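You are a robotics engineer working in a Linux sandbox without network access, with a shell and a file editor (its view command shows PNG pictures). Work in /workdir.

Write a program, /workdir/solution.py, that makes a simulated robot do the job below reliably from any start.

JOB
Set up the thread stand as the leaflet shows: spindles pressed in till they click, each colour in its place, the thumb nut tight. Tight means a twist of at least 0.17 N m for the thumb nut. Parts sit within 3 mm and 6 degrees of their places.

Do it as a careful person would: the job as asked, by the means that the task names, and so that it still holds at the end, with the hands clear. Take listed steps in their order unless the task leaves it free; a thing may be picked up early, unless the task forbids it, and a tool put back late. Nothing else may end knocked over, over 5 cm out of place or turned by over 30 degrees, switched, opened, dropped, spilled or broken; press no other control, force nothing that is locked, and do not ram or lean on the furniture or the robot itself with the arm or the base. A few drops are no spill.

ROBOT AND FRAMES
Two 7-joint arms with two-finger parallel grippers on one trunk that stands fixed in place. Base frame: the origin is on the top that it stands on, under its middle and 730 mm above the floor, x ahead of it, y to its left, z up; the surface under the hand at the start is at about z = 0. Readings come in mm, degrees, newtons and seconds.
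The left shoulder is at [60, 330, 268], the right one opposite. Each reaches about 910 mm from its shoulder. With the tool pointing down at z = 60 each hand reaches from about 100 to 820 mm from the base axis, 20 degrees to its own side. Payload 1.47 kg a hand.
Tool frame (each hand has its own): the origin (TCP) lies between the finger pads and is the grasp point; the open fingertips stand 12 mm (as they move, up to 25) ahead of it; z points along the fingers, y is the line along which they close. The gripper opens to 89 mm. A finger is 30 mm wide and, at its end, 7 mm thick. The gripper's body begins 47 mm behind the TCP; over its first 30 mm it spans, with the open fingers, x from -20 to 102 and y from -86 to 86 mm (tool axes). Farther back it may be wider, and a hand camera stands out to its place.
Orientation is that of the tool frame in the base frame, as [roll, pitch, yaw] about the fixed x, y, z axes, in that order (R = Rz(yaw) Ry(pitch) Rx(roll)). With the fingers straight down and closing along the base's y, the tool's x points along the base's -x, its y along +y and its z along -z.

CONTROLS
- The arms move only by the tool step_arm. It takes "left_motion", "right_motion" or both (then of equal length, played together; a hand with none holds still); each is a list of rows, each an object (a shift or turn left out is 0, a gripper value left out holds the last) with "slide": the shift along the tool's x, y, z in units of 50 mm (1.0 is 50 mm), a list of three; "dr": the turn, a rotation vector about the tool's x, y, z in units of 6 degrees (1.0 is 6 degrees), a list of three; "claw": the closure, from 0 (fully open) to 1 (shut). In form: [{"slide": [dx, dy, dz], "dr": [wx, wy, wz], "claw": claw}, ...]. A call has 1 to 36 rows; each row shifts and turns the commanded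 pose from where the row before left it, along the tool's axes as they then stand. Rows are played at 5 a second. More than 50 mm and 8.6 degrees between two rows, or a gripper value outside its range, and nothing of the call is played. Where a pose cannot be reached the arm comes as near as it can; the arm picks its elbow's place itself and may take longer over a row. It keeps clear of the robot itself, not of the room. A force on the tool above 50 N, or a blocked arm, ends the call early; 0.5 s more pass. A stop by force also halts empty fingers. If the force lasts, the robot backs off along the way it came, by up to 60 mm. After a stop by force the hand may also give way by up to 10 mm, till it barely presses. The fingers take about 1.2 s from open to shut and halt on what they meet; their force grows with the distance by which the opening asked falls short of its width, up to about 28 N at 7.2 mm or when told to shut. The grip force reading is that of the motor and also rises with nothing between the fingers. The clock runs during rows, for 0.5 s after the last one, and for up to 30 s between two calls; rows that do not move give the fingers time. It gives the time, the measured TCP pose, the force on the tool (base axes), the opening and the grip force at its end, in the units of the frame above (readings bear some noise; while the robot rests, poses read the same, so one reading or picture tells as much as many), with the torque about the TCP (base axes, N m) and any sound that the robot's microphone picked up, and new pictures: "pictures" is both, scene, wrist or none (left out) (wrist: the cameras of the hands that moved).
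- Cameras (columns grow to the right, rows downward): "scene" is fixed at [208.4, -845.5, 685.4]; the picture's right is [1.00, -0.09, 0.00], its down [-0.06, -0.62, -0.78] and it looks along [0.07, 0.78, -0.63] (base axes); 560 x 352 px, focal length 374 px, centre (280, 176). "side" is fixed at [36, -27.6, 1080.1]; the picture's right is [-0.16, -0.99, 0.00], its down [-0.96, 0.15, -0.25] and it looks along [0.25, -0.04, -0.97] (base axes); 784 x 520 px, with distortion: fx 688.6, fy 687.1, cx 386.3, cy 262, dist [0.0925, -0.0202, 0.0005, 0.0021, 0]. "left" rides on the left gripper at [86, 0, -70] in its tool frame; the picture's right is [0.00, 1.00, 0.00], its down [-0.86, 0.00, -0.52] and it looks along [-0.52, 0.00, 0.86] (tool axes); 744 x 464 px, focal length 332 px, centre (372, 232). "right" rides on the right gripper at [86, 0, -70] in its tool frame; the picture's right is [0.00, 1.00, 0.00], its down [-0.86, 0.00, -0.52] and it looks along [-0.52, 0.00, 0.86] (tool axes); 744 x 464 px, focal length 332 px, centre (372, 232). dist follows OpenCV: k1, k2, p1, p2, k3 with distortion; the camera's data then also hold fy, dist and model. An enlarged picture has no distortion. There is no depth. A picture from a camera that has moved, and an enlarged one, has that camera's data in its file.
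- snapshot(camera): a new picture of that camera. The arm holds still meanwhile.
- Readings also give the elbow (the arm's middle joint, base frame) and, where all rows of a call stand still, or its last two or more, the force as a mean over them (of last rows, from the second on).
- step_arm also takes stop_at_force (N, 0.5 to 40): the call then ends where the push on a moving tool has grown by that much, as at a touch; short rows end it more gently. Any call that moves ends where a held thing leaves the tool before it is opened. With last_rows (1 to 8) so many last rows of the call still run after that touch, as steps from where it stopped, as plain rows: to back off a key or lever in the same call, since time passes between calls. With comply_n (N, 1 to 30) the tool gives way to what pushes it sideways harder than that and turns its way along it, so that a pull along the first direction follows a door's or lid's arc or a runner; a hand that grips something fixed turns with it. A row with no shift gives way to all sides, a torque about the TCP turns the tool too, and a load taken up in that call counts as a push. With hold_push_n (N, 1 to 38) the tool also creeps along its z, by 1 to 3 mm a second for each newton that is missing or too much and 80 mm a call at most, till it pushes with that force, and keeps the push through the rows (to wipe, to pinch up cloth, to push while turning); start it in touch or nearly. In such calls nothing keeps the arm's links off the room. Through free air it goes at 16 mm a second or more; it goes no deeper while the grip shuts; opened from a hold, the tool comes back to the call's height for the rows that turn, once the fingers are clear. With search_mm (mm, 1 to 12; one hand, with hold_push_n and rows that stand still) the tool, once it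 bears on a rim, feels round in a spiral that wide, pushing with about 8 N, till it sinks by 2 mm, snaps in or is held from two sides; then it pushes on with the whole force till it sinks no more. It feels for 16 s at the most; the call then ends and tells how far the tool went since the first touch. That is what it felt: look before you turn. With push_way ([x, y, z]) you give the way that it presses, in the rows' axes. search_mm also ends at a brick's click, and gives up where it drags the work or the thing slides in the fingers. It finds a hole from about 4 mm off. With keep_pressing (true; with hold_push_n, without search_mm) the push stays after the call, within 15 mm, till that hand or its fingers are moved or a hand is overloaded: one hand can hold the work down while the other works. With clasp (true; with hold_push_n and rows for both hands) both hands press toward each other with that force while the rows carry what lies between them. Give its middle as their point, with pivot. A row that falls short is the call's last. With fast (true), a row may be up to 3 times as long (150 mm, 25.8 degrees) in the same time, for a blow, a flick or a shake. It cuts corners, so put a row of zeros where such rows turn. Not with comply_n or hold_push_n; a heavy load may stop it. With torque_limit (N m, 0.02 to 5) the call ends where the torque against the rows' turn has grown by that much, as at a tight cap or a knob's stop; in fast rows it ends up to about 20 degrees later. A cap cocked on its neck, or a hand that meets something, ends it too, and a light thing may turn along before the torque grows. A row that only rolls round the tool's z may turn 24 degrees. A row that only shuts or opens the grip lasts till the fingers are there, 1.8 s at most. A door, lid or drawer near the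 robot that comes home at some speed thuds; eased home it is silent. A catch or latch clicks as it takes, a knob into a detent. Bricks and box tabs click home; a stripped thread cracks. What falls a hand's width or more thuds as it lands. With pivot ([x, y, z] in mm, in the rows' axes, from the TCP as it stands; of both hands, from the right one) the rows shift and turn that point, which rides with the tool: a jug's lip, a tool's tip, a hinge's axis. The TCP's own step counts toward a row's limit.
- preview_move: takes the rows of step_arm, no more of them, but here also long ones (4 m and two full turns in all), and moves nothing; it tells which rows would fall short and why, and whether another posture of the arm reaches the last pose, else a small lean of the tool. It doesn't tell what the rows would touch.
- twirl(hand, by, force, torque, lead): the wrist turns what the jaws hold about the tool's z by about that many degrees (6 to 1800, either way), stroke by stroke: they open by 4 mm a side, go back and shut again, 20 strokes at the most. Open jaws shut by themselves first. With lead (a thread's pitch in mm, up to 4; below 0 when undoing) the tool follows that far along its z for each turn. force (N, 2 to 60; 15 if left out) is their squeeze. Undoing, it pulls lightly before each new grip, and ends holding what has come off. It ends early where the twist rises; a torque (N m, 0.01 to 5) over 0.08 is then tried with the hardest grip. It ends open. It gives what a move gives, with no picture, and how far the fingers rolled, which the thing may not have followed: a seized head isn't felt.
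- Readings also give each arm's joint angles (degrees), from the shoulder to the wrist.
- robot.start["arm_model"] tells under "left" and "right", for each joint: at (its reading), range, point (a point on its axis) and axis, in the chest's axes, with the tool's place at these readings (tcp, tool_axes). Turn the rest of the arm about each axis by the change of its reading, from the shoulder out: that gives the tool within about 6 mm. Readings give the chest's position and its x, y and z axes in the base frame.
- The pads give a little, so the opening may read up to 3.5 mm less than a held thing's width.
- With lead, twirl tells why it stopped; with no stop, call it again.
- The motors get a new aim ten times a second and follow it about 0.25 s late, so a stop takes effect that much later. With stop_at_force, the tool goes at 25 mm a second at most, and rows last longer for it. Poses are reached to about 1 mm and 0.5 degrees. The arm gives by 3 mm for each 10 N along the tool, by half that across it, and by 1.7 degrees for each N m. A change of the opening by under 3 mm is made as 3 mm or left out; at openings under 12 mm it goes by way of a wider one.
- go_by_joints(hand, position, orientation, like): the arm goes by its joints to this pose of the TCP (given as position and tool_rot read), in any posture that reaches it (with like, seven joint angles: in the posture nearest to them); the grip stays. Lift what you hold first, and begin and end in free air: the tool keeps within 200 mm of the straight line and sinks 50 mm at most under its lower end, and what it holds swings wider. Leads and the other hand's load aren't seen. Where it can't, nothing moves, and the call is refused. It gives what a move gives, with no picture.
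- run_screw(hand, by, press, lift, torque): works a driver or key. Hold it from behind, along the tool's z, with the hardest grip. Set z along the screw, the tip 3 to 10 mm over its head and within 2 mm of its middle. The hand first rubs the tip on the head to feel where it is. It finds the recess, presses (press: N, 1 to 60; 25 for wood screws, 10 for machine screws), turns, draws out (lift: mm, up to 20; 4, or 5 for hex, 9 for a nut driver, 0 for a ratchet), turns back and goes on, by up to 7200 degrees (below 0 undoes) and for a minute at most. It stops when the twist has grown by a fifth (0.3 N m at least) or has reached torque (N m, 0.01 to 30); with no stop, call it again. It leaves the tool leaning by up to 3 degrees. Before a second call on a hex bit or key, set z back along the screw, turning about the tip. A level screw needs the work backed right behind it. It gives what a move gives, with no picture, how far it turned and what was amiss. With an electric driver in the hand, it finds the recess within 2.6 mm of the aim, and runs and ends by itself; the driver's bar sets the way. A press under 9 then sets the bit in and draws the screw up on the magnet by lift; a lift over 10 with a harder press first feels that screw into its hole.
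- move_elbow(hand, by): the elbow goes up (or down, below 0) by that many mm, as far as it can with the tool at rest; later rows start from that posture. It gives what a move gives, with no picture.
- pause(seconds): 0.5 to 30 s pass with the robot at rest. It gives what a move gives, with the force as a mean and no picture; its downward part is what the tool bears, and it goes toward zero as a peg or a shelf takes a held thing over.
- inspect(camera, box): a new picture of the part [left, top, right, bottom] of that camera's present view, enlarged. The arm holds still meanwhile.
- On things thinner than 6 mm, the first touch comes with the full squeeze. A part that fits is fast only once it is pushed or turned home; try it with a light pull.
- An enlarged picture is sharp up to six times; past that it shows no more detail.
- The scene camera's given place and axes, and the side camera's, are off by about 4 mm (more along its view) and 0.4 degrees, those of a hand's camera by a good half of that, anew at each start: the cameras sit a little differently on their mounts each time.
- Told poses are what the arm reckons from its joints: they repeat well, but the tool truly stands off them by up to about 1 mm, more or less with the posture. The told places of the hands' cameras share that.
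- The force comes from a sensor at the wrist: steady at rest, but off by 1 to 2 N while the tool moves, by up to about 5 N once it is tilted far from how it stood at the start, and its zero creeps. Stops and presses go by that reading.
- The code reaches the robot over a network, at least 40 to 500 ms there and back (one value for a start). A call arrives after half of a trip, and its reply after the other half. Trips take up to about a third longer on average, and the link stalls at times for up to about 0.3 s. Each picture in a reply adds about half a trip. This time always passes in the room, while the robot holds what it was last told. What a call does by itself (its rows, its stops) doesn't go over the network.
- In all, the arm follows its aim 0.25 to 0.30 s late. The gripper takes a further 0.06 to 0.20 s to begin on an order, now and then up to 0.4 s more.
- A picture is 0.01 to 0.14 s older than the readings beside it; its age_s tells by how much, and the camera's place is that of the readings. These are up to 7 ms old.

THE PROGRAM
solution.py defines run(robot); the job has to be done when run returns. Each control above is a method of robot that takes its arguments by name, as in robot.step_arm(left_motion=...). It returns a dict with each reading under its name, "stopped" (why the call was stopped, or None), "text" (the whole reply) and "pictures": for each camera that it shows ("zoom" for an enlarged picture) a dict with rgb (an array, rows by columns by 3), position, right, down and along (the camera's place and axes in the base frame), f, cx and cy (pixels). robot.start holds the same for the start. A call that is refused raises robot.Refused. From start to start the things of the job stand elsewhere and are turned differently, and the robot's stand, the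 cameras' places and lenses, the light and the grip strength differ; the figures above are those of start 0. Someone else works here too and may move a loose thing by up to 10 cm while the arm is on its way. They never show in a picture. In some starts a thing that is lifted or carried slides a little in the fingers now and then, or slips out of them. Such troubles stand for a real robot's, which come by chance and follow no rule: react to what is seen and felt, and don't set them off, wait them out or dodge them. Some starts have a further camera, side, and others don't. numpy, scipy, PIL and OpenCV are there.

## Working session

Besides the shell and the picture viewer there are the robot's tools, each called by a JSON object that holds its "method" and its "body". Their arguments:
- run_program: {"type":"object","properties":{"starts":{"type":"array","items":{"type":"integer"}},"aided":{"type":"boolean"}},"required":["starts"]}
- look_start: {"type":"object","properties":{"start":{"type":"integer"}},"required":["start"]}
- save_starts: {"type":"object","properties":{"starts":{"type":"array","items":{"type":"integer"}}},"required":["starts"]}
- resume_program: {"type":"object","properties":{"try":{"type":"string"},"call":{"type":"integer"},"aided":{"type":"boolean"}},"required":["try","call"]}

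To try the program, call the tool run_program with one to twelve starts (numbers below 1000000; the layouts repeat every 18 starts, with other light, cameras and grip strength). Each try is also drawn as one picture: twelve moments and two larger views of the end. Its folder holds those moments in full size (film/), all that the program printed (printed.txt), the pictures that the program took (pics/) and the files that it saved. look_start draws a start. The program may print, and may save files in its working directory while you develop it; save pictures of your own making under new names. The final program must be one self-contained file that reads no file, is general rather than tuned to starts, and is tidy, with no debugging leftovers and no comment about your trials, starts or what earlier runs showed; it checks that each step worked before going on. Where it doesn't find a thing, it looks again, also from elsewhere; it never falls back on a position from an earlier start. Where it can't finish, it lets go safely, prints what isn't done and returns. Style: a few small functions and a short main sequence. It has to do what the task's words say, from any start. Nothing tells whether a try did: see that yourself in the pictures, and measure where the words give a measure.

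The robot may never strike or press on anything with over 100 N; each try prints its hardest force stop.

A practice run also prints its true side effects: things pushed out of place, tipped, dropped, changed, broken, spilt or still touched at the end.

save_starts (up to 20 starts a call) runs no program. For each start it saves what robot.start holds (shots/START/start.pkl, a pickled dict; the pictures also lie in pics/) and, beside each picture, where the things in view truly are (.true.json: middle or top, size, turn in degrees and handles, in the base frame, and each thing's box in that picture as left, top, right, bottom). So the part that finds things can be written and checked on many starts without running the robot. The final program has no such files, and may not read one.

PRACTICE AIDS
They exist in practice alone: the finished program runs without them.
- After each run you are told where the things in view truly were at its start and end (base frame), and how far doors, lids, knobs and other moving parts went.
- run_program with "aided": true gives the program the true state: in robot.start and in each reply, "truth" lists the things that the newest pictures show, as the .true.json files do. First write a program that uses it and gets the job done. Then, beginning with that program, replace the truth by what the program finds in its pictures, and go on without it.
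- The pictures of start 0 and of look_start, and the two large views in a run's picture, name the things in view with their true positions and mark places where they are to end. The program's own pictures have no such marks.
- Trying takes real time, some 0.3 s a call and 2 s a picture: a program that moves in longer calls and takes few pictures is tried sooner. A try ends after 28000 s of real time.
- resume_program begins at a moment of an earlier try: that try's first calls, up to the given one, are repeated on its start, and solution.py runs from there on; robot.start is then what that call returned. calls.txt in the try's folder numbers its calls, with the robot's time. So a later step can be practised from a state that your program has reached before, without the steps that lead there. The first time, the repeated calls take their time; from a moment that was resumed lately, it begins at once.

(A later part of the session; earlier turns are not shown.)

```bash
cd /workdir && ls && wc -l src/*.py && cat src/45_kinds.py src/50_hand.py
```

```text
build.sh
dev
exp.txt
log.txt
pics
runs
shots
solution.py
src
start0
tools
view
  236 src/10_geometry.py
   45 src/20_models.py
  233 src/30_vision.py
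  101 src/40_robot.py
  182 src/45_kinds.py
  208 src/50_hand.py
  171 src/60_room.py
  182 src/70_finder.py
  136 src/80_planner.py
  344 src/90_job.py
 1838 total


# ------------------------------------------------------------------ the things and their places

ROUND = 24  # the number of turns about its axis in which a round part is tried
PLAY = 8  # how much wider than a part the fingers are opened
HOVER = 16.0  # how high over its host a part is held to be measured
PITCHES = (0, 15, -15, 30, -30, 45, -45, 60, -60, 75, 90, -90, -120, -135, 150)


@dataclass
class Grip:
    """The tool's pose in a part's frame, the width between the pads, and how awkward that hold is."""
    tool: np.ndarray
    width: int
    cost: float = 0.0

    @property
    def pitch(self):
        return angle_between(self.tool[:3, 2], -Z)

    @property
    def fingertips(self):
        """The height of the fingers' lowest point over the part's bottom."""
        return apply(self.tool, finger_shape(self.width).corners)[:, 2].min()


@dataclass(eq=False)
class Kind:
    """What the things of one make have in common."""
    shape: Shape
    step: float             # the spacing of the places at which it is sought
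    tilts: tuple = (0,)     # the tilts at which it may come to rest
    levels: tuple = (4,)    # about how high its support may be
    faces: float = 180      # how far it may be turned away from the robot
    turns: int = 1          # in how many turns about its axis it is the same
    flips: bool = False     # whether either end may be up
    heights: tuple = ()     # points on its axis that may be gripped
    bites: tuple = ()       # where such a point may lie on the pads: aside from their middle, and in from their tips
    entry: float = 0        # how far it slides on or into its host
    peek: tuple = ()        # where it is held beside its place, so that the camera can tell it from its host
    steepest: float = 95    # the greatest pitch of a grip with which it is put in its place
    topples: float = 0      # let go at a smaller tilt than this it ends up standing; 0 if it cannot stand

    def resting(self, attitude, spot):
        """The pose with that attitude, its middle over the spot and its lowest point level with it."""
        pose = attitude @ shift(*-self.shape.middle)
        return nudged(pose, spot - Z * apply(pose, self.shape.corners)[:, 2].min())

    @cached_property
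    def rests(self):
        """Its resting poses over the origin."""
        poses = []
        for tilt, level in product(self.tilts, self.levels):
            sweep = np.sin(np.radians(tilt)) if self.turns == ROUND else 1
            count = 1 + int(sweep * self.faces / 45 * self.shape.radius / self.step)
            poses += [self.resting(turn(yaw * Z) @ turn(tilt * X), level * Z)
                      for yaw in np.linspace(-self.faces, self.faces, count, endpoint=False)]
        return poses

    def alike(self, pose):
        """The poses that come to the same as this one."""
        if self.turns == ROUND:
            pose = pose @ turn(-Z * np.degrees(np.arctan2(pose[2, 0], pose[2, 1])))
        ends = [np.eye(4), shift(*2 * self.shape.middle) @ DOWN][:1 + self.flips]
        return np.array([pose @ end @ turn(Z * 360 * k / self.turns) for end in ends for k in range(self.turns)])

    def can_be_fitted(self, hand, grip):
        """Whether a grip leaves its place in view and lets it go all the way down or, if it is a nut, be twirled."""
        in_view = hand.sees(apply(inverse(grip.tool), -(self.entry + HOVER) * Z))
        in_line = self is not NUTS or norm(apply(grip.tool, 20 * Z)[:2]) < 2.5
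        return grip.pitch < self.steepest and in_view and in_line and (self is not BOBBINS or grip.fingertips > 3.5)

    @cached_property
    def grips(self):
        grips, along = [], np.arange(-30, 31)
        for pitch, height, (aside, bite), side in product(PITCHES, self.heights, self.bites, (1, -1)):
            sine, cosine = np.sin(np.radians(pitch)), np.cos(np.radians(pitch))
            on_pad = (np.abs(side * aside + along * sine) <= 15) & (bite + along * cosine >= 0) | (along == 0)
            girths = self.shape.girths(height + along[on_pad])
            width = round(girths.max())
            cost = 0.4 * (self.heights.index(height) + self.bites.index((aside, bite))) + 9 / (girths > 0).sum()
            for yaw in (0, 180)[:1 + (self.turns == 1)] if aside or side > 0 else ():
                tool = shift(z=height) @ tool_turn(yaw, pitch) @ shift(-side * aside, 0, bite - tip_reach(width))
                if gap_between(hand_shape(width + PLAY), tool, self.shape, np.eye(4)) > 1:
                    grips.append(Grip(tool, width, cost))
        return grips


STANDS = Kind(STAND, 8)
RACKS = Kind(RACK, 8, levels=(0,))
TRAYS = Kind(TRAY, 8, levels=(0,), faces=90)
LEAFLETS = Kind(LEAFLET, 8, levels=(7,), faces=20)
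BOBBINS = Kind(BOBBIN, 2, (0, 30, 60, 90), (4, 24), turns=ROUND, flips=True,
               heights=(9.5, 7, 5), bites=((0, 4), (7, 2.5), (12, 2.5)), entry=15, steepest=50, topples=35)
SPINDLES = Kind(SPINDLE, 3, (90, 70), (4, 24), turns=ROUND, flips=True,
                heights=(85, 93, 70, 50), bites=((0, 13), (0, 2.8), (10, 1.6)), entry=12)
HOLDERS = Kind(HOLDER, 3, (0, 20, 70, 98, 125, 180), (4, 24), turns=ROUND,
               heights=(26, 17, 6), bites=((0, 8), (7, 8), (10, 5)), entry=88, steepest=50, topples=22)
CONES = Kind(CONE, 4, (0, 16, 45, 75, 98, 115), (4, 24), turns=ROUND,
             heights=(60, 45), bites=((0, 8), (10, 5)), entry=88, topples=12)
MASTS = Kind(MAST, 4, (90, 70, 110), (4, 24), turns=4, heights=(160, 130, 100), bites=((0, 18), (0, 4.5), (10, 3.3)),
             entry=30, peek=(18, 18))
BARS = Kind(BAR, 5, levels=(4, 20), heights=(4,), bites=((25, 2.8), (45, 2.8)),
            entry=18, peek=(0, -28), steepest=35, topples=5)
NUTS = Kind(NUT, 2, (0, 25, 75, 100, 155, 180), (4, 24), turns=ROUND,
            heights=(15, 3), bites=((0, 6), (0, 3), (6, 3), (11, 3)), entry=10, steepest=6, topples=18)


@dataclass(eq=False)
class Thing:
    """A thing on the table."""
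    name: str
    kind: Kind
    colour: str
    host: object = None     # the thing that a part goes on
    seat: object = None     # its place in the host's frame
    base: object = None     # the thing in which it is stuck at present
    pose: object = None     # where it was last seen, or is likely to be
    hint: object = None     # while it is lost: the pose about which to seek it
    done: bool = False

    @property
    def lost(self):
        return self.pose is None or self.hint is not None

    @property
    def shape(self):
        return self.kind.shape

    @property
    def middle(self):
        return apply(self.pose, self.shape.middle)

    @property
    def corners(self):
        return apply(self.pose, self.shape.corners)

    @property
    def place(self):
        return self.host.pose @ self.seat

    @property
    def offset(self):
        """A part's pose in the frame of its place."""
        return min(inverse(self.place) @ self.kind.alike(self.pose), key=lambda offset: -np.trace(offset))

    @property
    def height(self):
        return self.offset[2, 3]

    @property
    def righted(self):
        """Its pose once it has rocked upright about its lowest point."""
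        pivot = shift(*self.corners[self.corners[:, 2].argmin()])
        return pivot @ turn(swing(self.pose[:3, 2], Z)) @ inverse(pivot) @ self.pose

    @property
    def is_rod(self):
        return self.kind in (SPINDLES, MASTS)

    def doubt(self, why):
        """Marks the thing as lost, and gives the Setback to raise."""
        self.hint = self.pose if self.hint is None else self.hint
        return Setback(f'the {self.name} {why}')


def parts_in_order(stand):
    """The parts in the leaflet's order, and within each step from left to right."""
    def row(name, kind, colours, places, height):
        labels = colours if len(set(colours)) > 1 else ('left', 'middle', 'right')
        return [Thing(f'{label} {name}', kind, colour, stand, shift(*at, height))
                for label, colour, at in zip(labels, colours, places)]

    mast = Thing('mast', MASTS, 'steel', stand, shift(*SOCKET, PLATE_TOP))
    return [*row('bobbin', BOBBINS, ['red', 'blue'], PINS, PLATE_TOP),
            *row('spindle', SPINDLES, ['steel'] * 3, SEATS, PLATE_TOP),
            *row('cone holder', HOLDERS, ['black'] * 3, SEATS, SEAT_TOP),
            *row('cone', CONES, ['red', 'yellow', 'blue'], SEATS, SEAT_TOP),
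            mast,
            Thing('guide bar', BARS, 'black', mast, shift(z=180.4)),
            Thing('thumb nut', NUTS, 'yellow', mast, shift(z=188.4))]


# ------------------------------------------------------------------ moving and looking

SWIVELS = (0, 30, -30, 55, -55, 75, -75)  # angles of the third joint, which swings the elbow aside
OPEN = 89


class Setback(Exception):
    """A step did not go as planned; look again and start it anew."""


class NoWay(Setback):
    """An arm cannot get to a pose."""


class GiveUp(Exception):
    """The job cannot be finished."""


class Link:
    """The robot and its newest readings."""

    def __init__(self, robot):
        self.robot, self.readings, self.still, self.clicked = robot, robot.start, True, False

    def call(self, control, **arguments):
        try:
            reply = getattr(self.robot, control)(**arguments)
        except self.robot.Refused as refusal:
            raise NoWay(f'{control} was refused: {refusal}') from None
        if 'time' in reply:
            self.readings, self.still = reply, control == 'pause'
        self.clicked |= bool(re.search('heard:.*(snap|click)', reply['text']))
        return reply

    def settle(self):
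        if not self.still:
            self.call('pause', seconds=0.5)


class Hand:
    """One arm with its gripper and camera."""

    def __init__(self, link, name):
        self.link, self.name = link, name
        start = link.robot.start
        chest = shift(*start['chest position'])
        chest[:3, :3] = np.array(start['chest axes']).T
        self.chain = Chain(start['arm_model'][name], chest)
        shot = link.call('snapshot', camera=name)['pictures'][name]
        self.lens = Picture(shot, np.eye(4))
        self.told_mount = inverse(self.pose) @ camera_pose(shot)
        self.mount = self.told_mount
        self.park = shift(self.chain.shoulder[0] + 300, self.chain.shoulder[1], 330) @ tool_turn(0, 12)
        self.park_joints = self.chain.solve(self.park, 0)
        self.grey = self.load = self.load_pose = self.load_width = self.load_home = None
        self.aim = self.pose

    def read(self, reading):
        return np.array(self.link.readings[f'{self.name}_{reading}'])

    @property
    def pose(self):
        pose = shift(*self.read('position'))
        pose[:3, :3] = Rotation.from_euler('xyz', self.read('tool_rot'), degrees=True).as_matrix()
        return pose

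    @property
    def joints(self):
        return self.read('joint angles')

    @property
    def opening(self):
        return float(self.read('opening'))

    @property
    def grip(self):
        return Grip(inverse(self.load_pose), round(self.opening))

    def sees(self, point):
        """Whether a point in the tool's frame is in the camera's view."""
        return self.lens.shows(apply(inverse(self.mount), point))

    def command(self, control, goal=None, **arguments):
        """Runs a control and keeps track of the commanded pose and the load. Tells why it stopped early, or None."""
        stopped = self.link.call(control, **arguments)['stopped']
        arrived = goal is not None and not stopped and norm((self.pose - goal)[:3, 3]) < 3
        self.aim = goal if arrived else self.pose
        if self.load:
            self.load.pose = self.pose @ self.load_pose
            if self.opening < 3 or 'left the tool' in (stopped or ''):
                self.lose_load()
            if self.opening < self.load_width - 3:
                self.follow_load()
        return stopped

    def hold(self, part):
        """Starts tracking a part that the fingers have just shut on."""
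        self.load, self.load_home, self.load_width, part.base = part, part.pose, self.opening, None
        self.load_pose = inverse(self.pose) @ part.pose
        self.load_pose[1, 3] = 0

    def follow_load(self):
        """Works out from the narrower grip how far the load has slid down. Lets it go if it is seated, else lifts it."""
        part, pads, drop = self.load, finger_shape(round(self.opening) + 2), 3
        while gap_between(pads, self.pose, part.shape, nudged(part.pose, (3 - drop) * Z)) < -0.3:
            drop += 1
        part.pose = nudged(part.pose, -drop * Z)
        self.load_pose, self.load_width = inverse(self.pose) @ part.pose, self.opening
        if any(norm(apply(haunt, part.shape.middle) - part.middle) < 8 for haunt in (self.load_home, part.place)):
            self.lose_load()
        self.slide(drop * Z, pace=8, stop_at_force=10)
        raise Setback(f'the {part.name} has slid in the fingers')

    def unload(self):
        """Stops tracking the load. Over its place or where it came from, it is likely to slide down there."""
        part, self.load = self.load, None
        part.hint = part.pose
        for haunt in (self.load_home, part.place):
            if norm((apply(haunt, part.shape.middle) - apply(part.hint, part.shape.middle))[:2]) < 10:
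                part.pose = haunt
        return part

    def release(self):
        """Opens the fingers a little; if they catch on something, a bit higher up. Gives the part that they held."""
        opening = self.opening + PLAY
        for _ in range(4):
            self.set_opening(opening)
            if self.opening > opening - 3:
                return self.unload()
            self.slide(1.5 * Z)
        raise Setback('the fingers do not open')

    def lose_load(self):
        part = self.unload()
        self.set_opening(np.ptp(part.shape.solids[0].corners[:, 1]) + PLAY)
        self.slide(70 * Z, stop_at_force=10)
        raise part.doubt('slipped out of the fingers')

    def play(self, rows, goal=None, **options):
        return self.command('step_arm', goal, **{f'{self.name}_motion': rows}, **options)

    def set_opening(self, opening):
        if abs(opening - self.opening) > 2:
            self.play([{'claw': float(np.clip(1 - opening / OPEN, 0, 1))}], self.aim)

    def glide(self, goal, pace=25.0, **options):
        """Moves in a straight line, by about pace mm a row. Tells why it stopped early, or None."""
        step = inverse(self.aim) @ goal
        count = int(np.clip(np.ceil(max(norm(step[:3, 3]) / pace, norm(turn_of(step)) / 5)), 1, 36))
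        rotation = turn_of(step) / count
        rows = [{'slide': (turn(-k * rotation)[:3, :3] @ step[:3, 3] / count / 50).tolist(),
                 'dr': (rotation / 6).tolist()} for k in range(count)]
        return self.play(rows, goal, **options)

    def slide(self, move, pace=25.0, **options):
        return self.glide(nudged(self.aim, move), pace, **options)

    def feel_to(self, pose):
        """Moves gently to a pose's position. Tells whether it came near enough."""
        for _ in range(2):
            touched = self.slide((pose - self.aim)[:3, 3], pace=4, stop_at_force=5)
            if norm((self.pose - pose)[:3, 3]) < 3:
                if touched:
                    self.slide(-1.5 * pose[:3, 2])
                return True
        return False

    def twirl(self, by, **options):
        """Turns the load on its thread. Gives how far the fingers rolled, and whether they met the torque."""
        reply = self.link.call('twirl', hand=self.name, by=by, lead=float(np.sign(by)) * THREAD_PITCH, **options)
        self.aim = self.pose
        if self.opening < 12:
            self.lose_load()
        return reply.get('fingers rolled', 0), 'rose to the torque' in (reply['stopped'] or '')

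    def swing_to(self, pose, joints):
        """Goes to a pose by the joints; a wide swing is made in two halves."""
        if np.abs(joints - self.joints).max() > 135:
            halfway = (joints + self.joints) / 2
            self.swing_to(self.chain.forward(halfway)[2], halfway)
        angles = Rotation.from_matrix(pose[:3, :3]).as_euler('xyz', degrees=True)
        stopped = self.command('go_by_joints', pose, hand=self.name, position=pose[:3, 3].tolist(),
                               orientation=angles.tolist(), like=joints.tolist())
        if stopped:
            raise Setback(stopped)

    def look(self, points=None, border=8.0, screens=()):
        """A picture, enlarged so that it just holds the points with a border (mm) around them."""
        self.link.settle()
        box = None if points is None else self.box_around(points, border)
        if box is None:
            shot = self.link.call('snapshot', camera=self.name)['pictures'][self.name]
        else:
            shot = self.link.call('inspect', camera=self.name, box=box)['pictures']['zoom']
        tool = camera_pose(shot) @ inverse(self.told_mount)
        return Picture(shot, tool @ self.mount, self.grey, [(finger_shape(round(self.opening)), tool), *screens])

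    def box_around(self, points, border):
        local = apply(inverse(self.pose @ self.mount), np.atleast_2d(points))
        pixels, size = self.lens.project(local), self.lens.size
        low, high = np.clip(pixels.min(0), 0, size), np.clip(pixels.max(0), 0, size)
        share = max(((high - low + 2 * border * self.lens.scale(local.mean(0))) / size).max(), 1 / 6)
        if share > 0.9:
            return None
        corner = np.clip((low + high - share * size) / 2, 0, (1 - share) * size)
        return [round(float(value)) for value in (*corner, *(corner + share * size))]
```

```bash
cd /workdir && cat src/80_planner.py
```

```text
# ------------------------------------------------------------------ choosing a grip

ROOMY, TIGHT = 6.0, 0.8  # the gap around the fingers that is sought, and the least that will do
REST_ENTRY = 24.0  # the height from which a part is lowered when it is put down for another grip
REPEAT_COSTS = np.array([0, 1, 6, np.inf])


@dataclass
class Stance:
    """A way to take or leave a part: the part's pose, the tool's path to it, the joints at its start, and a cost."""
    part: Thing
    hand: Hand
    grip: Grip
    pose: np.ndarray
    path: list
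    joints: np.ndarray
    cost: float


def standoff(part, grip):
    """How far the tool stands back from a grip when its fingers are well clear of the part."""
    points = apply(inverse(grip.tool), part.shape.feelers)
    return 50 - points[np.abs(points[:, 0]) < 40, 2].min()


def slant_costs(hand, tools):
    """A cost for each tool pose that grows as it leans and as the wrist is twisted."""
    outward, facing = unit((tools[:, :3, 3] - hand.chain.shoulder) * (X + Y)), unit(np.cross(Z, tools[:, :3, 1]))
    lean, twist = np.degrees(np.arccos(np.clip([-tools[:, 2, 2], (outward * facing).sum(1)], -1, 1)))
    return np.where(lean < 100, 0.025 * lean + 0.005 * twist, np.inf)


class Planner:
    """Chooses the hand, the grip and the arm's posture for the moves that bring one part to its place."""

    def __init__(self, room, wanted):
        self.room, self.wanted = room, wanted
        self.tried = []

    def repeat_costs(self, hand, tools):
        """A cost for each tool pose that grows with how often one like it has been tried."""
        counts = np.zeros(len(tools), int)
        for stance in self.tried:
            change = tools - stance.pose @ stance.grip.tool
            counts += (stance.hand is hand) & (norm(change[:, :3, 3]) < 15) & (norm(change[:, :3, :3]).max(1) < 0.3)
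        return REPEAT_COSTS[np.minimum(counts, 3)]

    def stance(self, hand, part, grip, poses, height=None, budget=100.0, but=()):
        """The handiest of the poses for taking a part or, given a height to come down from, for leaving it; or None."""
        room, shape, but, choice = self.room, hand_shape(grip.width, grip.width + PLAY), [part, *but], None
        tools = poses @ grip.tool
        costs = slant_costs(hand, tools) + self.repeat_costs(hand, tools)
        costs[(tools[:, 2, :3] @ shape.corners.T).min(1) + tools[:, 2, 3] < TIGHT] = np.inf
        costs[norm((tools[:, :3, 3] - room.other(hand).chain.shoulder)[:, :2]) < 130] = np.inf
        for cost, pose, tool in sorted(zip(costs, poses, tools), key=lambda option: option[0]):
            if cost >= budget:
                break
            if not (hand.chain.may_reach(tool) and room.is_clear(shape, tool, TIGHT, but)):
                continue
            if height is None:
                path = [tool @ shift(z=-back) for back in np.linspace(standoff(part, grip), 5, 4)]
            else:
                top = max(height + HOVER, standoff(part, grip))
                path = [nudged(tool, up * Z) for up in (height + HOVER, *np.linspace(top, 5, 5))]
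            gap = min(ROOMY, *[room.gap(shape, stop, but) for stop in path])
            hidden = room.hidden_share(apply(pose, some(part.shape.feelers, 40)), (path[0] @ hand.mount)[:3, 3], part)
            cost += 8 / max(gap, 0.01) - 8 / ROOMY + 4 * hidden
            joints = room.posture(hand, path[0], tool, parked=True) if cost < budget and gap > TIGHT else None
            if joints is not None:
                choice, budget = Stance(part, hand, grip, pose, path + [tool], joints, cost), cost - 0.3
        return choice

    def move(self, part, grips, goals, height, but):
        """The handiest stance for taking a part so that it can be left at one of the goals; or None."""
        starts, options = part.kind.alike(part.pose), []
        for hand, grip in product(self.room.hands, grips):
            fixed = grip.cost + 0.003 * abs(part.middle[1] - hand.chain.shoulder[1])
            least_costs = [slant_costs(hand, poses @ grip.tool).min() for poses in (starts, goals)]
            options.append((fixed, *least_costs, hand, grip))
        choice, budget = None, 100.0
        for fixed, least_take, least_leave, hand, grip in sorted(options, key=lambda option: sum(option[:3])):
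            if fixed + least_take + least_leave >= budget:
                break
            take = self.stance(hand, part, grip, starts, None, budget - fixed - least_leave, but)
            leave = take and self.stance(hand, part, grip, goals, height, budget - fixed - take.cost, but)
            if leave:
                choice, budget = replace(take, path=take.path + leave.path), fixed + take.cost + leave.cost - 0.5
        return choice

    def free_spots(self, part):
        """A few level, bare spots near a part that a hand pointing down can reach, out of the wanted part's way."""
        room, spots = self.room, []
        radius = min(part.shape.corners[:, 0].max() if part.kind.topples else part.shape.radius, 50)
        ring = Shape(drum(1, 60, radius + 22, count=12), spacing=10)
        for spot in sorted(grid(660, 30), key=lambda spot: norm(spot - part.middle)):
            handy = min(norm((spot - hand.chain.shoulder)[:2]) for hand in room.hands) > 230
            inside = (spot[:2] > (120, room.limits[1] - 1090)).all() and (spot[:2] < room.limits - (150, 110)).all()
            aside = part is self.wanted or norm(spot - [self.wanted.middle, self.wanted.place[:3, 3]]).min() > 200
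            if handy and inside and aside and len(spots) < 4 and all(norm(spot - other) > 80 for other in spots):
                floor = room.floor(ring.feelers + spot)
                spot = spot + floor[0] * Z
                if np.ptp(floor) == 0 and spot[2] <= BOARD_TOP and room.is_clear(ring, shift(*spot), 0, [part]):
                    spots.append(spot)
        return spots

    def rest_stops(self, part):
        """Sets of poses in which to put a part down for a better grip: standing if it can, else lying."""
        kind, spots = part.kind, self.free_spots(part)
        for tilts in ((0, kind.topples, -kind.topples), (90, -90))[not kind.topples:]:
            poses = [kind.resting(turn(yaw * Z) @ turn(tilt * Y), spot)
                     for spot, tilt, yaw in product(spots, tilts, range(0, 360, 30))]
            poses = [pose for pose in poses if self.room.is_clear(part.shape, nudged(pose, 11 * Z), 10, [part])]
            if poses:
                yield np.array(poses)

    def any_move(self, part, but=()):
        """How to take a part so that it can go to its place, if it is the wanted one, else to a rest stop; or None."""
        kind = part.kind
        fitting = [grip for grip in kind.grips if part is self.wanted and kind.can_be_fitted(self.room.hands[0], grip)]
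        take = self.move(part, fitting, kind.alike(part.place), kind.entry, but)
        for goals in () if take else self.rest_stops(part):
            take = take or self.move(part, kind.grips, goals, REST_ENTRY, but)
        return take

    def next_take(self, part, waiting=()):
        """How to take a part or, where others are in the way of that, one of those; or None."""
        loose = [thing for thing in self.room.things if thing.host and not thing.base and thing not in (part, *waiting)]
        take = self.any_move(part)
        ideal = None if take else self.any_move(part, but=loose)
        for other in loose if ideal else ():
            gripper = hand_shape(ideal.grip.width + PLAY)
            if not take and min(gap_between(gripper, stop, other.shape, other.pose) for stop in ideal.path) < ROOMY:
                take = self.next_take(other, (part, *waiting))
        return take
```

```bash
cd /workdir && cat src/90_job.py
```

```text
# ------------------------------------------------------------------ the job

TRIES = 20
CLICK_FORCES = (14, 27, 40)
NUT_TORQUE = 0.23  # N m, with a margin over the 0.17 that counts as tight
# How far a load may be from where it was gripped: if it has stayed put, has tipped, or has slid along the pads.
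IN_HAND = ((1, 0.8, 1.5, 0.5, 1, 0.3), (3, 0.8, 4, 0.5, 8, 0.3), (3, 0.8, 12, 2, 8, 0.3))
ASKEW = (2, 0.5, 7, 4, 4, 0.3)


def is_in_place(part):
    """Whether a part is in its place; a rod may still have to be pressed home."""
    offset, slack = part.offset, part.kind.entry - 4 if part.is_rod else 3
    twist = tilt_of(offset) if part.kind.turns == ROUND else norm(turn_of(offset))
    return norm(offset[:2, 3]) < 3 and abs(offset[2, 3]) < slack and twist < 6


def measure_load(hand, picture):
    """Finds how the load truly sits in the fingers. If it is not about where it was, it may have slid or swung far."""
    def fit_near(guess, spreads=IN_HAND):
        fits = [fit_edges([picture], part.shape, guess, spread, pads, in_view=0.3) for spread in spreads]
        return best((pose, agreement - 0.07 * rank) for rank, (pose, agreement) in enumerate(fits))

    part, tool = hand.load, picture.camera @ inverse(hand.mount)
    held, pads = tool @ hand.load_pose, tool @ shift(z=15)
    pose, agreement = fit_near(held)
    if agreement < 0.65:
        guesses = [pads @ turn(angle * Y) @ inverse(pads) @ nudged(held, -drop * Z)
                   for drop, angle in product((0, 20, 40), range(-30, 31, 10))]
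        guesses = [guess for guess in guesses if gap_between(finger_shape(0), tool, part.shape, guess) < 0]
        pose, agreement = fit_near(best(fit_near(guess, [ASKEW]) for guess in [pose, *guesses])[0])
    if agreement > 0.5:
        hand.load_pose = inverse(tool) @ pose
    part.pose = hand.pose @ hand.load_pose


def lower(hand, height, pace, force):
    """Lowers the load to a height over its place. Tells whether it got there without meeting anything."""
    part = hand.load
    return part.height < height or not hand.slide((height - part.height) * part.place[:3, 2], pace, stop_at_force=force)


def draw_back(hand):
    """Lifts the load off its host again, and gives the Setback to raise."""
    part = hand.load
    hand.slide((part.kind.entry + HOVER - part.height) * Z, pace=5)
    return Setback(f'the {part.name} did not slide home')


def find_mouth(hand, depth):
    """Feels the load's way onto or into its host, to that depth at least."""
    part, entry = hand.load, hand.load.kind.entry
    hand.slide(apply(part.place, (entry + 3) * Z) - (part.pose - hand.pose + hand.aim)[:3, 3], pace=3, stop_at_force=4)
    if not any(lower(hand, entry - 7, 1, force) or part.height < entry - depth for force in (3.5, 6, 6)):
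        hand.play([{}] * 2, hold_push_n=4, search_mm=3, push_way=(-Z @ hand.aim[:3, :3]).tolist())
    if part.height > entry - depth:
        raise draw_back(hand)


def insert(hand):
    """Slides the load down to its seat, or as far as the fingertips allow."""
    find_mouth(hand, 4.5)
    if lower(hand, 12, pace=4, force=6) or lower(hand, 12, pace=3, force=6):
        lower(hand, max(6 - hand.grip.fingertips, -7), pace=1, force=4)
    if hand.load.height < -6:
        raise draw_back(hand)


def screw_on(hand):
    """Sets the nut on its stud and turns it; if it binds early, it is started anew. Tells whether it got tight."""
    find_mouth(hand, 2)
    start, turned = hand.pose, 0
    for _ in range(8):
        rolled, tight = hand.twirl(1800, torque=NUT_TORQUE)
        turned += rolled
        sunk = min(turned / 360 * THREAD_PITCH, THREAD_LENGTH)
        if tight and sunk > THREAD_LENGTH / 2:
            return True
        if tight:
            hand.twirl(-max(turned, 10))
            turned = sunk = 0
        hand.slide((start - hand.aim)[:3, 3] - sunk * Z, pace=2, stop_at_force=4)
    return False


class Job:
    """The steps of the job."""

    def __init__(self, robot):
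        self.link = Link(robot)
        self.hands = [Hand(self.link, 'left'), Hand(self.link, 'right')]
        self.stand, self.leaflet = Thing('stand', STANDS, 'green'), Thing('leaflet', LEAFLETS, 'green')
        self.boards = [Thing('rack', RACKS, 'wood'), Thing('tray', TRAYS, 'wood')]
        self.parts = parts_in_order(self.stand)
        self.bar = next(part for part in self.parts if part.kind is BARS)
        self.room = Room(self.hands, [self.leaflet, self.stand, *self.boards, *self.parts])
        self.finder, self.planner = Finder(self.room, self.leaflet), None

    def persist(self, step, thing):
        """Repeats a step with a thing until it tells that it is done. Before each try, what is lost is sought."""
        self.planner = Planner(self.room, thing)
        for _ in range(TRIES):
            try:
                for other in self.room.things:
                    if other.hint is not None:
                        self.finder.seek(other)
                if step(thing):
                    return
            except Setback as setback:
                print(f'Trying again: {setback}.')
        raise GiveUp(f'the {thing.name} is not right after {TRIES} tries')

    def survey(self):
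        """Finds all the things, and the walls behind the leaflet and beside the rack."""
        room, rack = self.room, self.boards[0]
        for hand in self.hands[::-1]:
            hand.slide(max((hand.park - hand.pose)[2, 3], 0) * Z)
            room.park(hand)
            hand.grey = table_grey(hand.look().rgb)
        self.find_large_things()
        room.limits = np.array([self.leaflet.pose[0, 3] + 195, max(room.limits[1], rack.pose[1, 3] + 285)])
        for rod, at in zip((part for part in self.parts if part.is_rod), (*RACK_SPINDLES, RACK_MAST)):
            rod.pose, rod.base = rack.pose @ shift(*at, BOARD_TOP), rack
        for hand in self.hands:
            room.choose_park(hand)
        for board in self.boards:
            self.persist(self.find_parts, board)

    def find_large_things(self):
        """Looks around from the hands' waiting places for the leaflet, the stand and the boards."""
        for yaw, (hand, board) in product((0, 30, -30), list(zip(self.hands, self.boards))[::-1]):
            for pitch, centre, things in ((35, 550 * X, [self.leaflet]),
                                          (0, 330 * X + 0.6 * hand.park[1, 3] * Y, [self.stand, board])):
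                if any(thing.lost for thing in things):
                    hand.glide(nudged(hand.park, rotation_vector=yaw * Z) @ turn(pitch * Y))
                    self.finder.scan(hand, centre, 250, things)
        for thing in (self.leaflet, self.stand, *self.boards):
            if thing.lost:
                raise GiveUp(f'the {thing.name} is nowhere to be seen')

    def find_parts(self, board):
        """Calibrates the camera on a board's side and finds the parts around it; those it misses are sought later."""
        hand = self.hands[self.boards.index(board)]
        kinds = (HOLDERS, NUTS) if board.kind is RACKS else (BOBBINS, CONES, BARS)
        parts = [part for part in self.parts[::-1] if part.kind in kinds and part.lost]
        self.finder.calibrate(hand, self.stand)
        for side, pitch, distance in ((0, 12, 420), (70, 0, 330), (-70, 0, 330)):
            if any(part.lost for part in parts) and self.finder.view(hand, board.middle, side, pitch, distance):
                if not self.finder.confirm(hand, board, board.pose) and side == 0:
                    raise board.doubt('is not where it was')
                self.finder.scan(hand, board.middle, 190, parts)
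        for part in parts:
            part.hint = board.pose if part.lost else None
        return True

    def approach(self, stance):
        self.planner.tried.append(stance)
        self.room.park(self.room.other(stance.hand))
        self.room.travel(stance.hand, stance.path[0], stance.joints)

    def reach(self, stance):
        """Looks at a part once more, and puts the open fingers around it."""
        part, hand, grip = stance.part, stance.hand, stance.grip
        hand.set_opening(grip.width + PLAY)
        self.approach(stance)
        self.finder.check_others(hand, but=part)
        if not self.finder.confirm(hand, part, stance.pose):
            raise part.doubt('is not where it was')
        tool, back = part.pose @ grip.tool, standoff(part, grip)
        hand.glide(tool @ shift(z=15 - back))
        if not hand.feel_to(tool):
            hand.glide(tool @ shift(z=-back))
            raise part.doubt('could not be reached')

    def take(self, stance):
        part, hand, grip = stance.part, stance.hand, stance.grip
        self.reach(stance)
        hand.set_opening(0)
        if abs(hand.opening - grip.width) > 4.5:
            hand.set_opening(max(hand.opening, grip.width) + PLAY)
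            hand.glide(part.pose @ grip.tool @ shift(z=-standoff(part, grip)))
            raise part.doubt('is not between the fingers')
        self.link.clicked = False
        hand.hold(part)
        self.room.lift(hand)

    def measure_hosts(self, hand, close):
        """Finds where the stand, and the mast if the load goes on that, truly are."""
        for host in dict.fromkeys((self.stand, hand.load.host)):
            pictures = [close, self.finder.look(hand, host.corners, at=host)]
            close.screens = pictures[1].screens
            spread = (2, 2, 0.5, 0.1, 0.1, 1) if host is self.stand else (0.5, 0.5, 0.3, 0.5, 0.5, 1)
            pose, agreement = fit_edges(pictures, host.shape, host.pose, spread, host.pose)
            if agreement > 0.45:
                self.room.update(host, pose)
            elif host is self.stand:
                raise host.doubt('is not where it was')

    def hover(self, hand, stance):
        """Holds the load in line with its place, as a picture of both shows them."""
        def tool_over(height):
            return part.place @ shift(z=part.kind.entry + height) @ inverse(hand.load_pose)

        part = hand.load
        hand.load_pose = hand.load_pose @ inverse(stance.pose) @ part.place
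        planned = tool_over(HOVER)
        self.approach(stance)
        if part.kind.peek:
            hand.slide(part.place[:3, :2] @ part.kind.peek)
        mouth = apply(part.place, grid(22, 22) + part.kind.entry * Z)
        close = self.finder.look(hand, np.vstack([part.corners, mouth]), 5, at=part)
        measure_load(hand, close)
        self.measure_hosts(hand, close)
        if norm((tool_over(HOVER) - planned)[:3, 3]) > 4 or norm(turn_of(inverse(planned) @ tool_over(HOVER))) > 4:
            raise Setback(f'the {part.name} has shifted in the fingers')
        hand.glide(tool_over(9), pace=5)

    def let_go(self, hand, height):
        """Opens the fingers, lifts them clear of the part and of its host, and looks whether the part has stayed."""
        up = max(height + HOVER, standoff(hand.load, hand.grip))
        part = hand.release()
        hand.slide(up * Z, pace=12)
        if not self.finder.confirm(hand, part, part.pose, part.hint):
            raise part.doubt('is not where it was left')

    def put_down(self, hand):
        """Leaves the load on a free spot or, failing that, where it came from."""
        part = hand.load
        for goals in (*self.planner.rest_stops(part), part.kind.alike(hand.load_home)):
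            stance = self.planner.stance(hand, part, hand.grip, goals, REST_ENTRY)
            if stance:
                self.approach(stance)
                hand.glide(stance.path[-1], pace=2, stop_at_force=4)
                hand.load_home = part.righted
                return self.let_go(hand, 0)
        raise GiveUp(f'there is no room to put the {part.name} down')

    def put_straight_down(self, hand):
        hand.slide(-hand.load.corners[:, 2].min() * Z, pace=3, stop_at_force=4)
        self.let_go(hand, 0)

    def leave(self, hand):
        """Puts the load in its place or, where this grip does not allow that, down for another grip."""
        part, kind, grip = hand.load, hand.load.kind, hand.grip
        wanted = part is self.planner.wanted and kind.can_be_fitted(hand, grip)
        stance = wanted and self.planner.stance(hand, part, grip, kind.alike(part.place), kind.entry)
        if not stance:
            return self.put_down(hand)
        self.hover(hand, stance)
        if kind is NUTS:
            part.done = screw_on(hand)
            hand.load_pose = inverse(hand.pose) @ part.place
        else:
            insert(hand)
        self.let_go(hand, kind.entry)

    def press_home(self, rod):
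        """Presses on a rod's top with shut fingers: a spindle till it clicks, the mast till it stands on the bottom."""
        press = Grip(shift(*2 * rod.shape.middle + tip_reach(0) * Z) @ DOWN, 0)
        hands = sorted(self.hands, key=lambda hand: norm(hand.pose[:3, 3] - rod.middle))
        stances = (self.planner.stance(hand, rod, press, rod.kind.alike(rod.pose), 0) for hand in hands)
        stance = next(filter(None, stances), None)
        if not stance:
            raise GiveUp(f'no hand can press the {rod.name} home')
        hand = stance.hand
        hand.set_opening(0)
        self.approach(stance)
        for force in CLICK_FORCES if rod.kind is SPINDLES else (5,):
            touched = hand.slide(-(HOVER + rod.kind.entry) * Z, pace=1.5, stop_at_force=force)
            height = (hand.pose - rod.place @ press.tool)[2, 3]
            if self.link.clicked or not touched:
                break
        hand.slide((HOVER + rod.kind.entry - height) * Z)
        if abs(height) > 2.5:
            raise rod.doubt('is not at its depth')

    def fit(self, part):
        """Brings a part a step nearer to its place. Tells whether it is there."""
        if not (part.done or any(hand.load for hand in self.hands) or is_in_place(part)):
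            stance = self.planner.next_take(part)
            if not stance:
                self.planner.tried.clear()
                raise part.doubt('is out of reach')
            self.take(stance)
        for hand in self.hands:
            if hand.load:
                self.leave(hand)
        if is_in_place(part):
            if part.kind is NUTS and not part.done:
                raise GiveUp(f'the {part.name} does not get tight')
            if part.is_rod:
                self.press_home(part)
            part.pose, part.base, part.done = part.place, part.host, True
        return part.done

    def square_up(self, bar):
        """Tells whether the bar is square to the stand. If the nut has dragged it round, turns it most of that back."""
        hand, dragged = self.room.hand_for(bar.middle), bar.pose @ turn(-5 * Z)
        if not (self.finder.view(hand, bar.middle) and self.finder.confirm(hand, bar, bar.pose, dragged)):
            raise bar.doubt('is not where it was')
        twist = turn_of(inverse(self.stand.pose) @ bar.pose)[2]
        if abs(twist) > 3:
            self.pinch(bar, bar.pose @ turn(-0.75 * twist * Z))
        return abs(twist) <= 3

    def pinch(self, part, pose):
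        """Shuts the flat pads on a part as if it were in that pose, which turns it so, and opens them again."""
        stance = self.planner.any_move(part)
        if not stance:
            raise GiveUp(f'no hand can set the {part.name} straight')
        hand, tool, wide = stance.hand, pose @ stance.grip.tool, stance.grip.width + 2 * PLAY
        hand.set_opening(wide)
        self.approach(stance)
        hand.glide(tool @ shift(z=-30))
        if hand.feel_to(tool):
            hand.set_opening(0)
            hand.set_opening(wide)
        hand.glide(tool @ shift(z=-30))

    def withdraw(self):
        """Puts down what is still held and takes the hands clear."""
        for hand, step in product(self.hands, (self.put_down, self.put_down, self.put_straight_down)):
            with suppress(Setback, GiveUp):
                if hand.load:
                    step(hand)
        for hand in self.hands * 2:
            with suppress(Setback):
                self.room.park(hand)


def run(robot):
    job = Job(robot)
    try:
        job.survey()
        for part in job.parts:
            job.persist(job.fit, part)
        job.persist(job.square_up, job.bar)
        print('The thread stand is set up.')
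    except (Setback, GiveUp) as reason:
        missing = ', '.join(part.name for part in job.parts if not part.done)
        print(f'Giving up: {reason}. Not fitted: {missing or "nothing"}.')
    job.withdraw()
```

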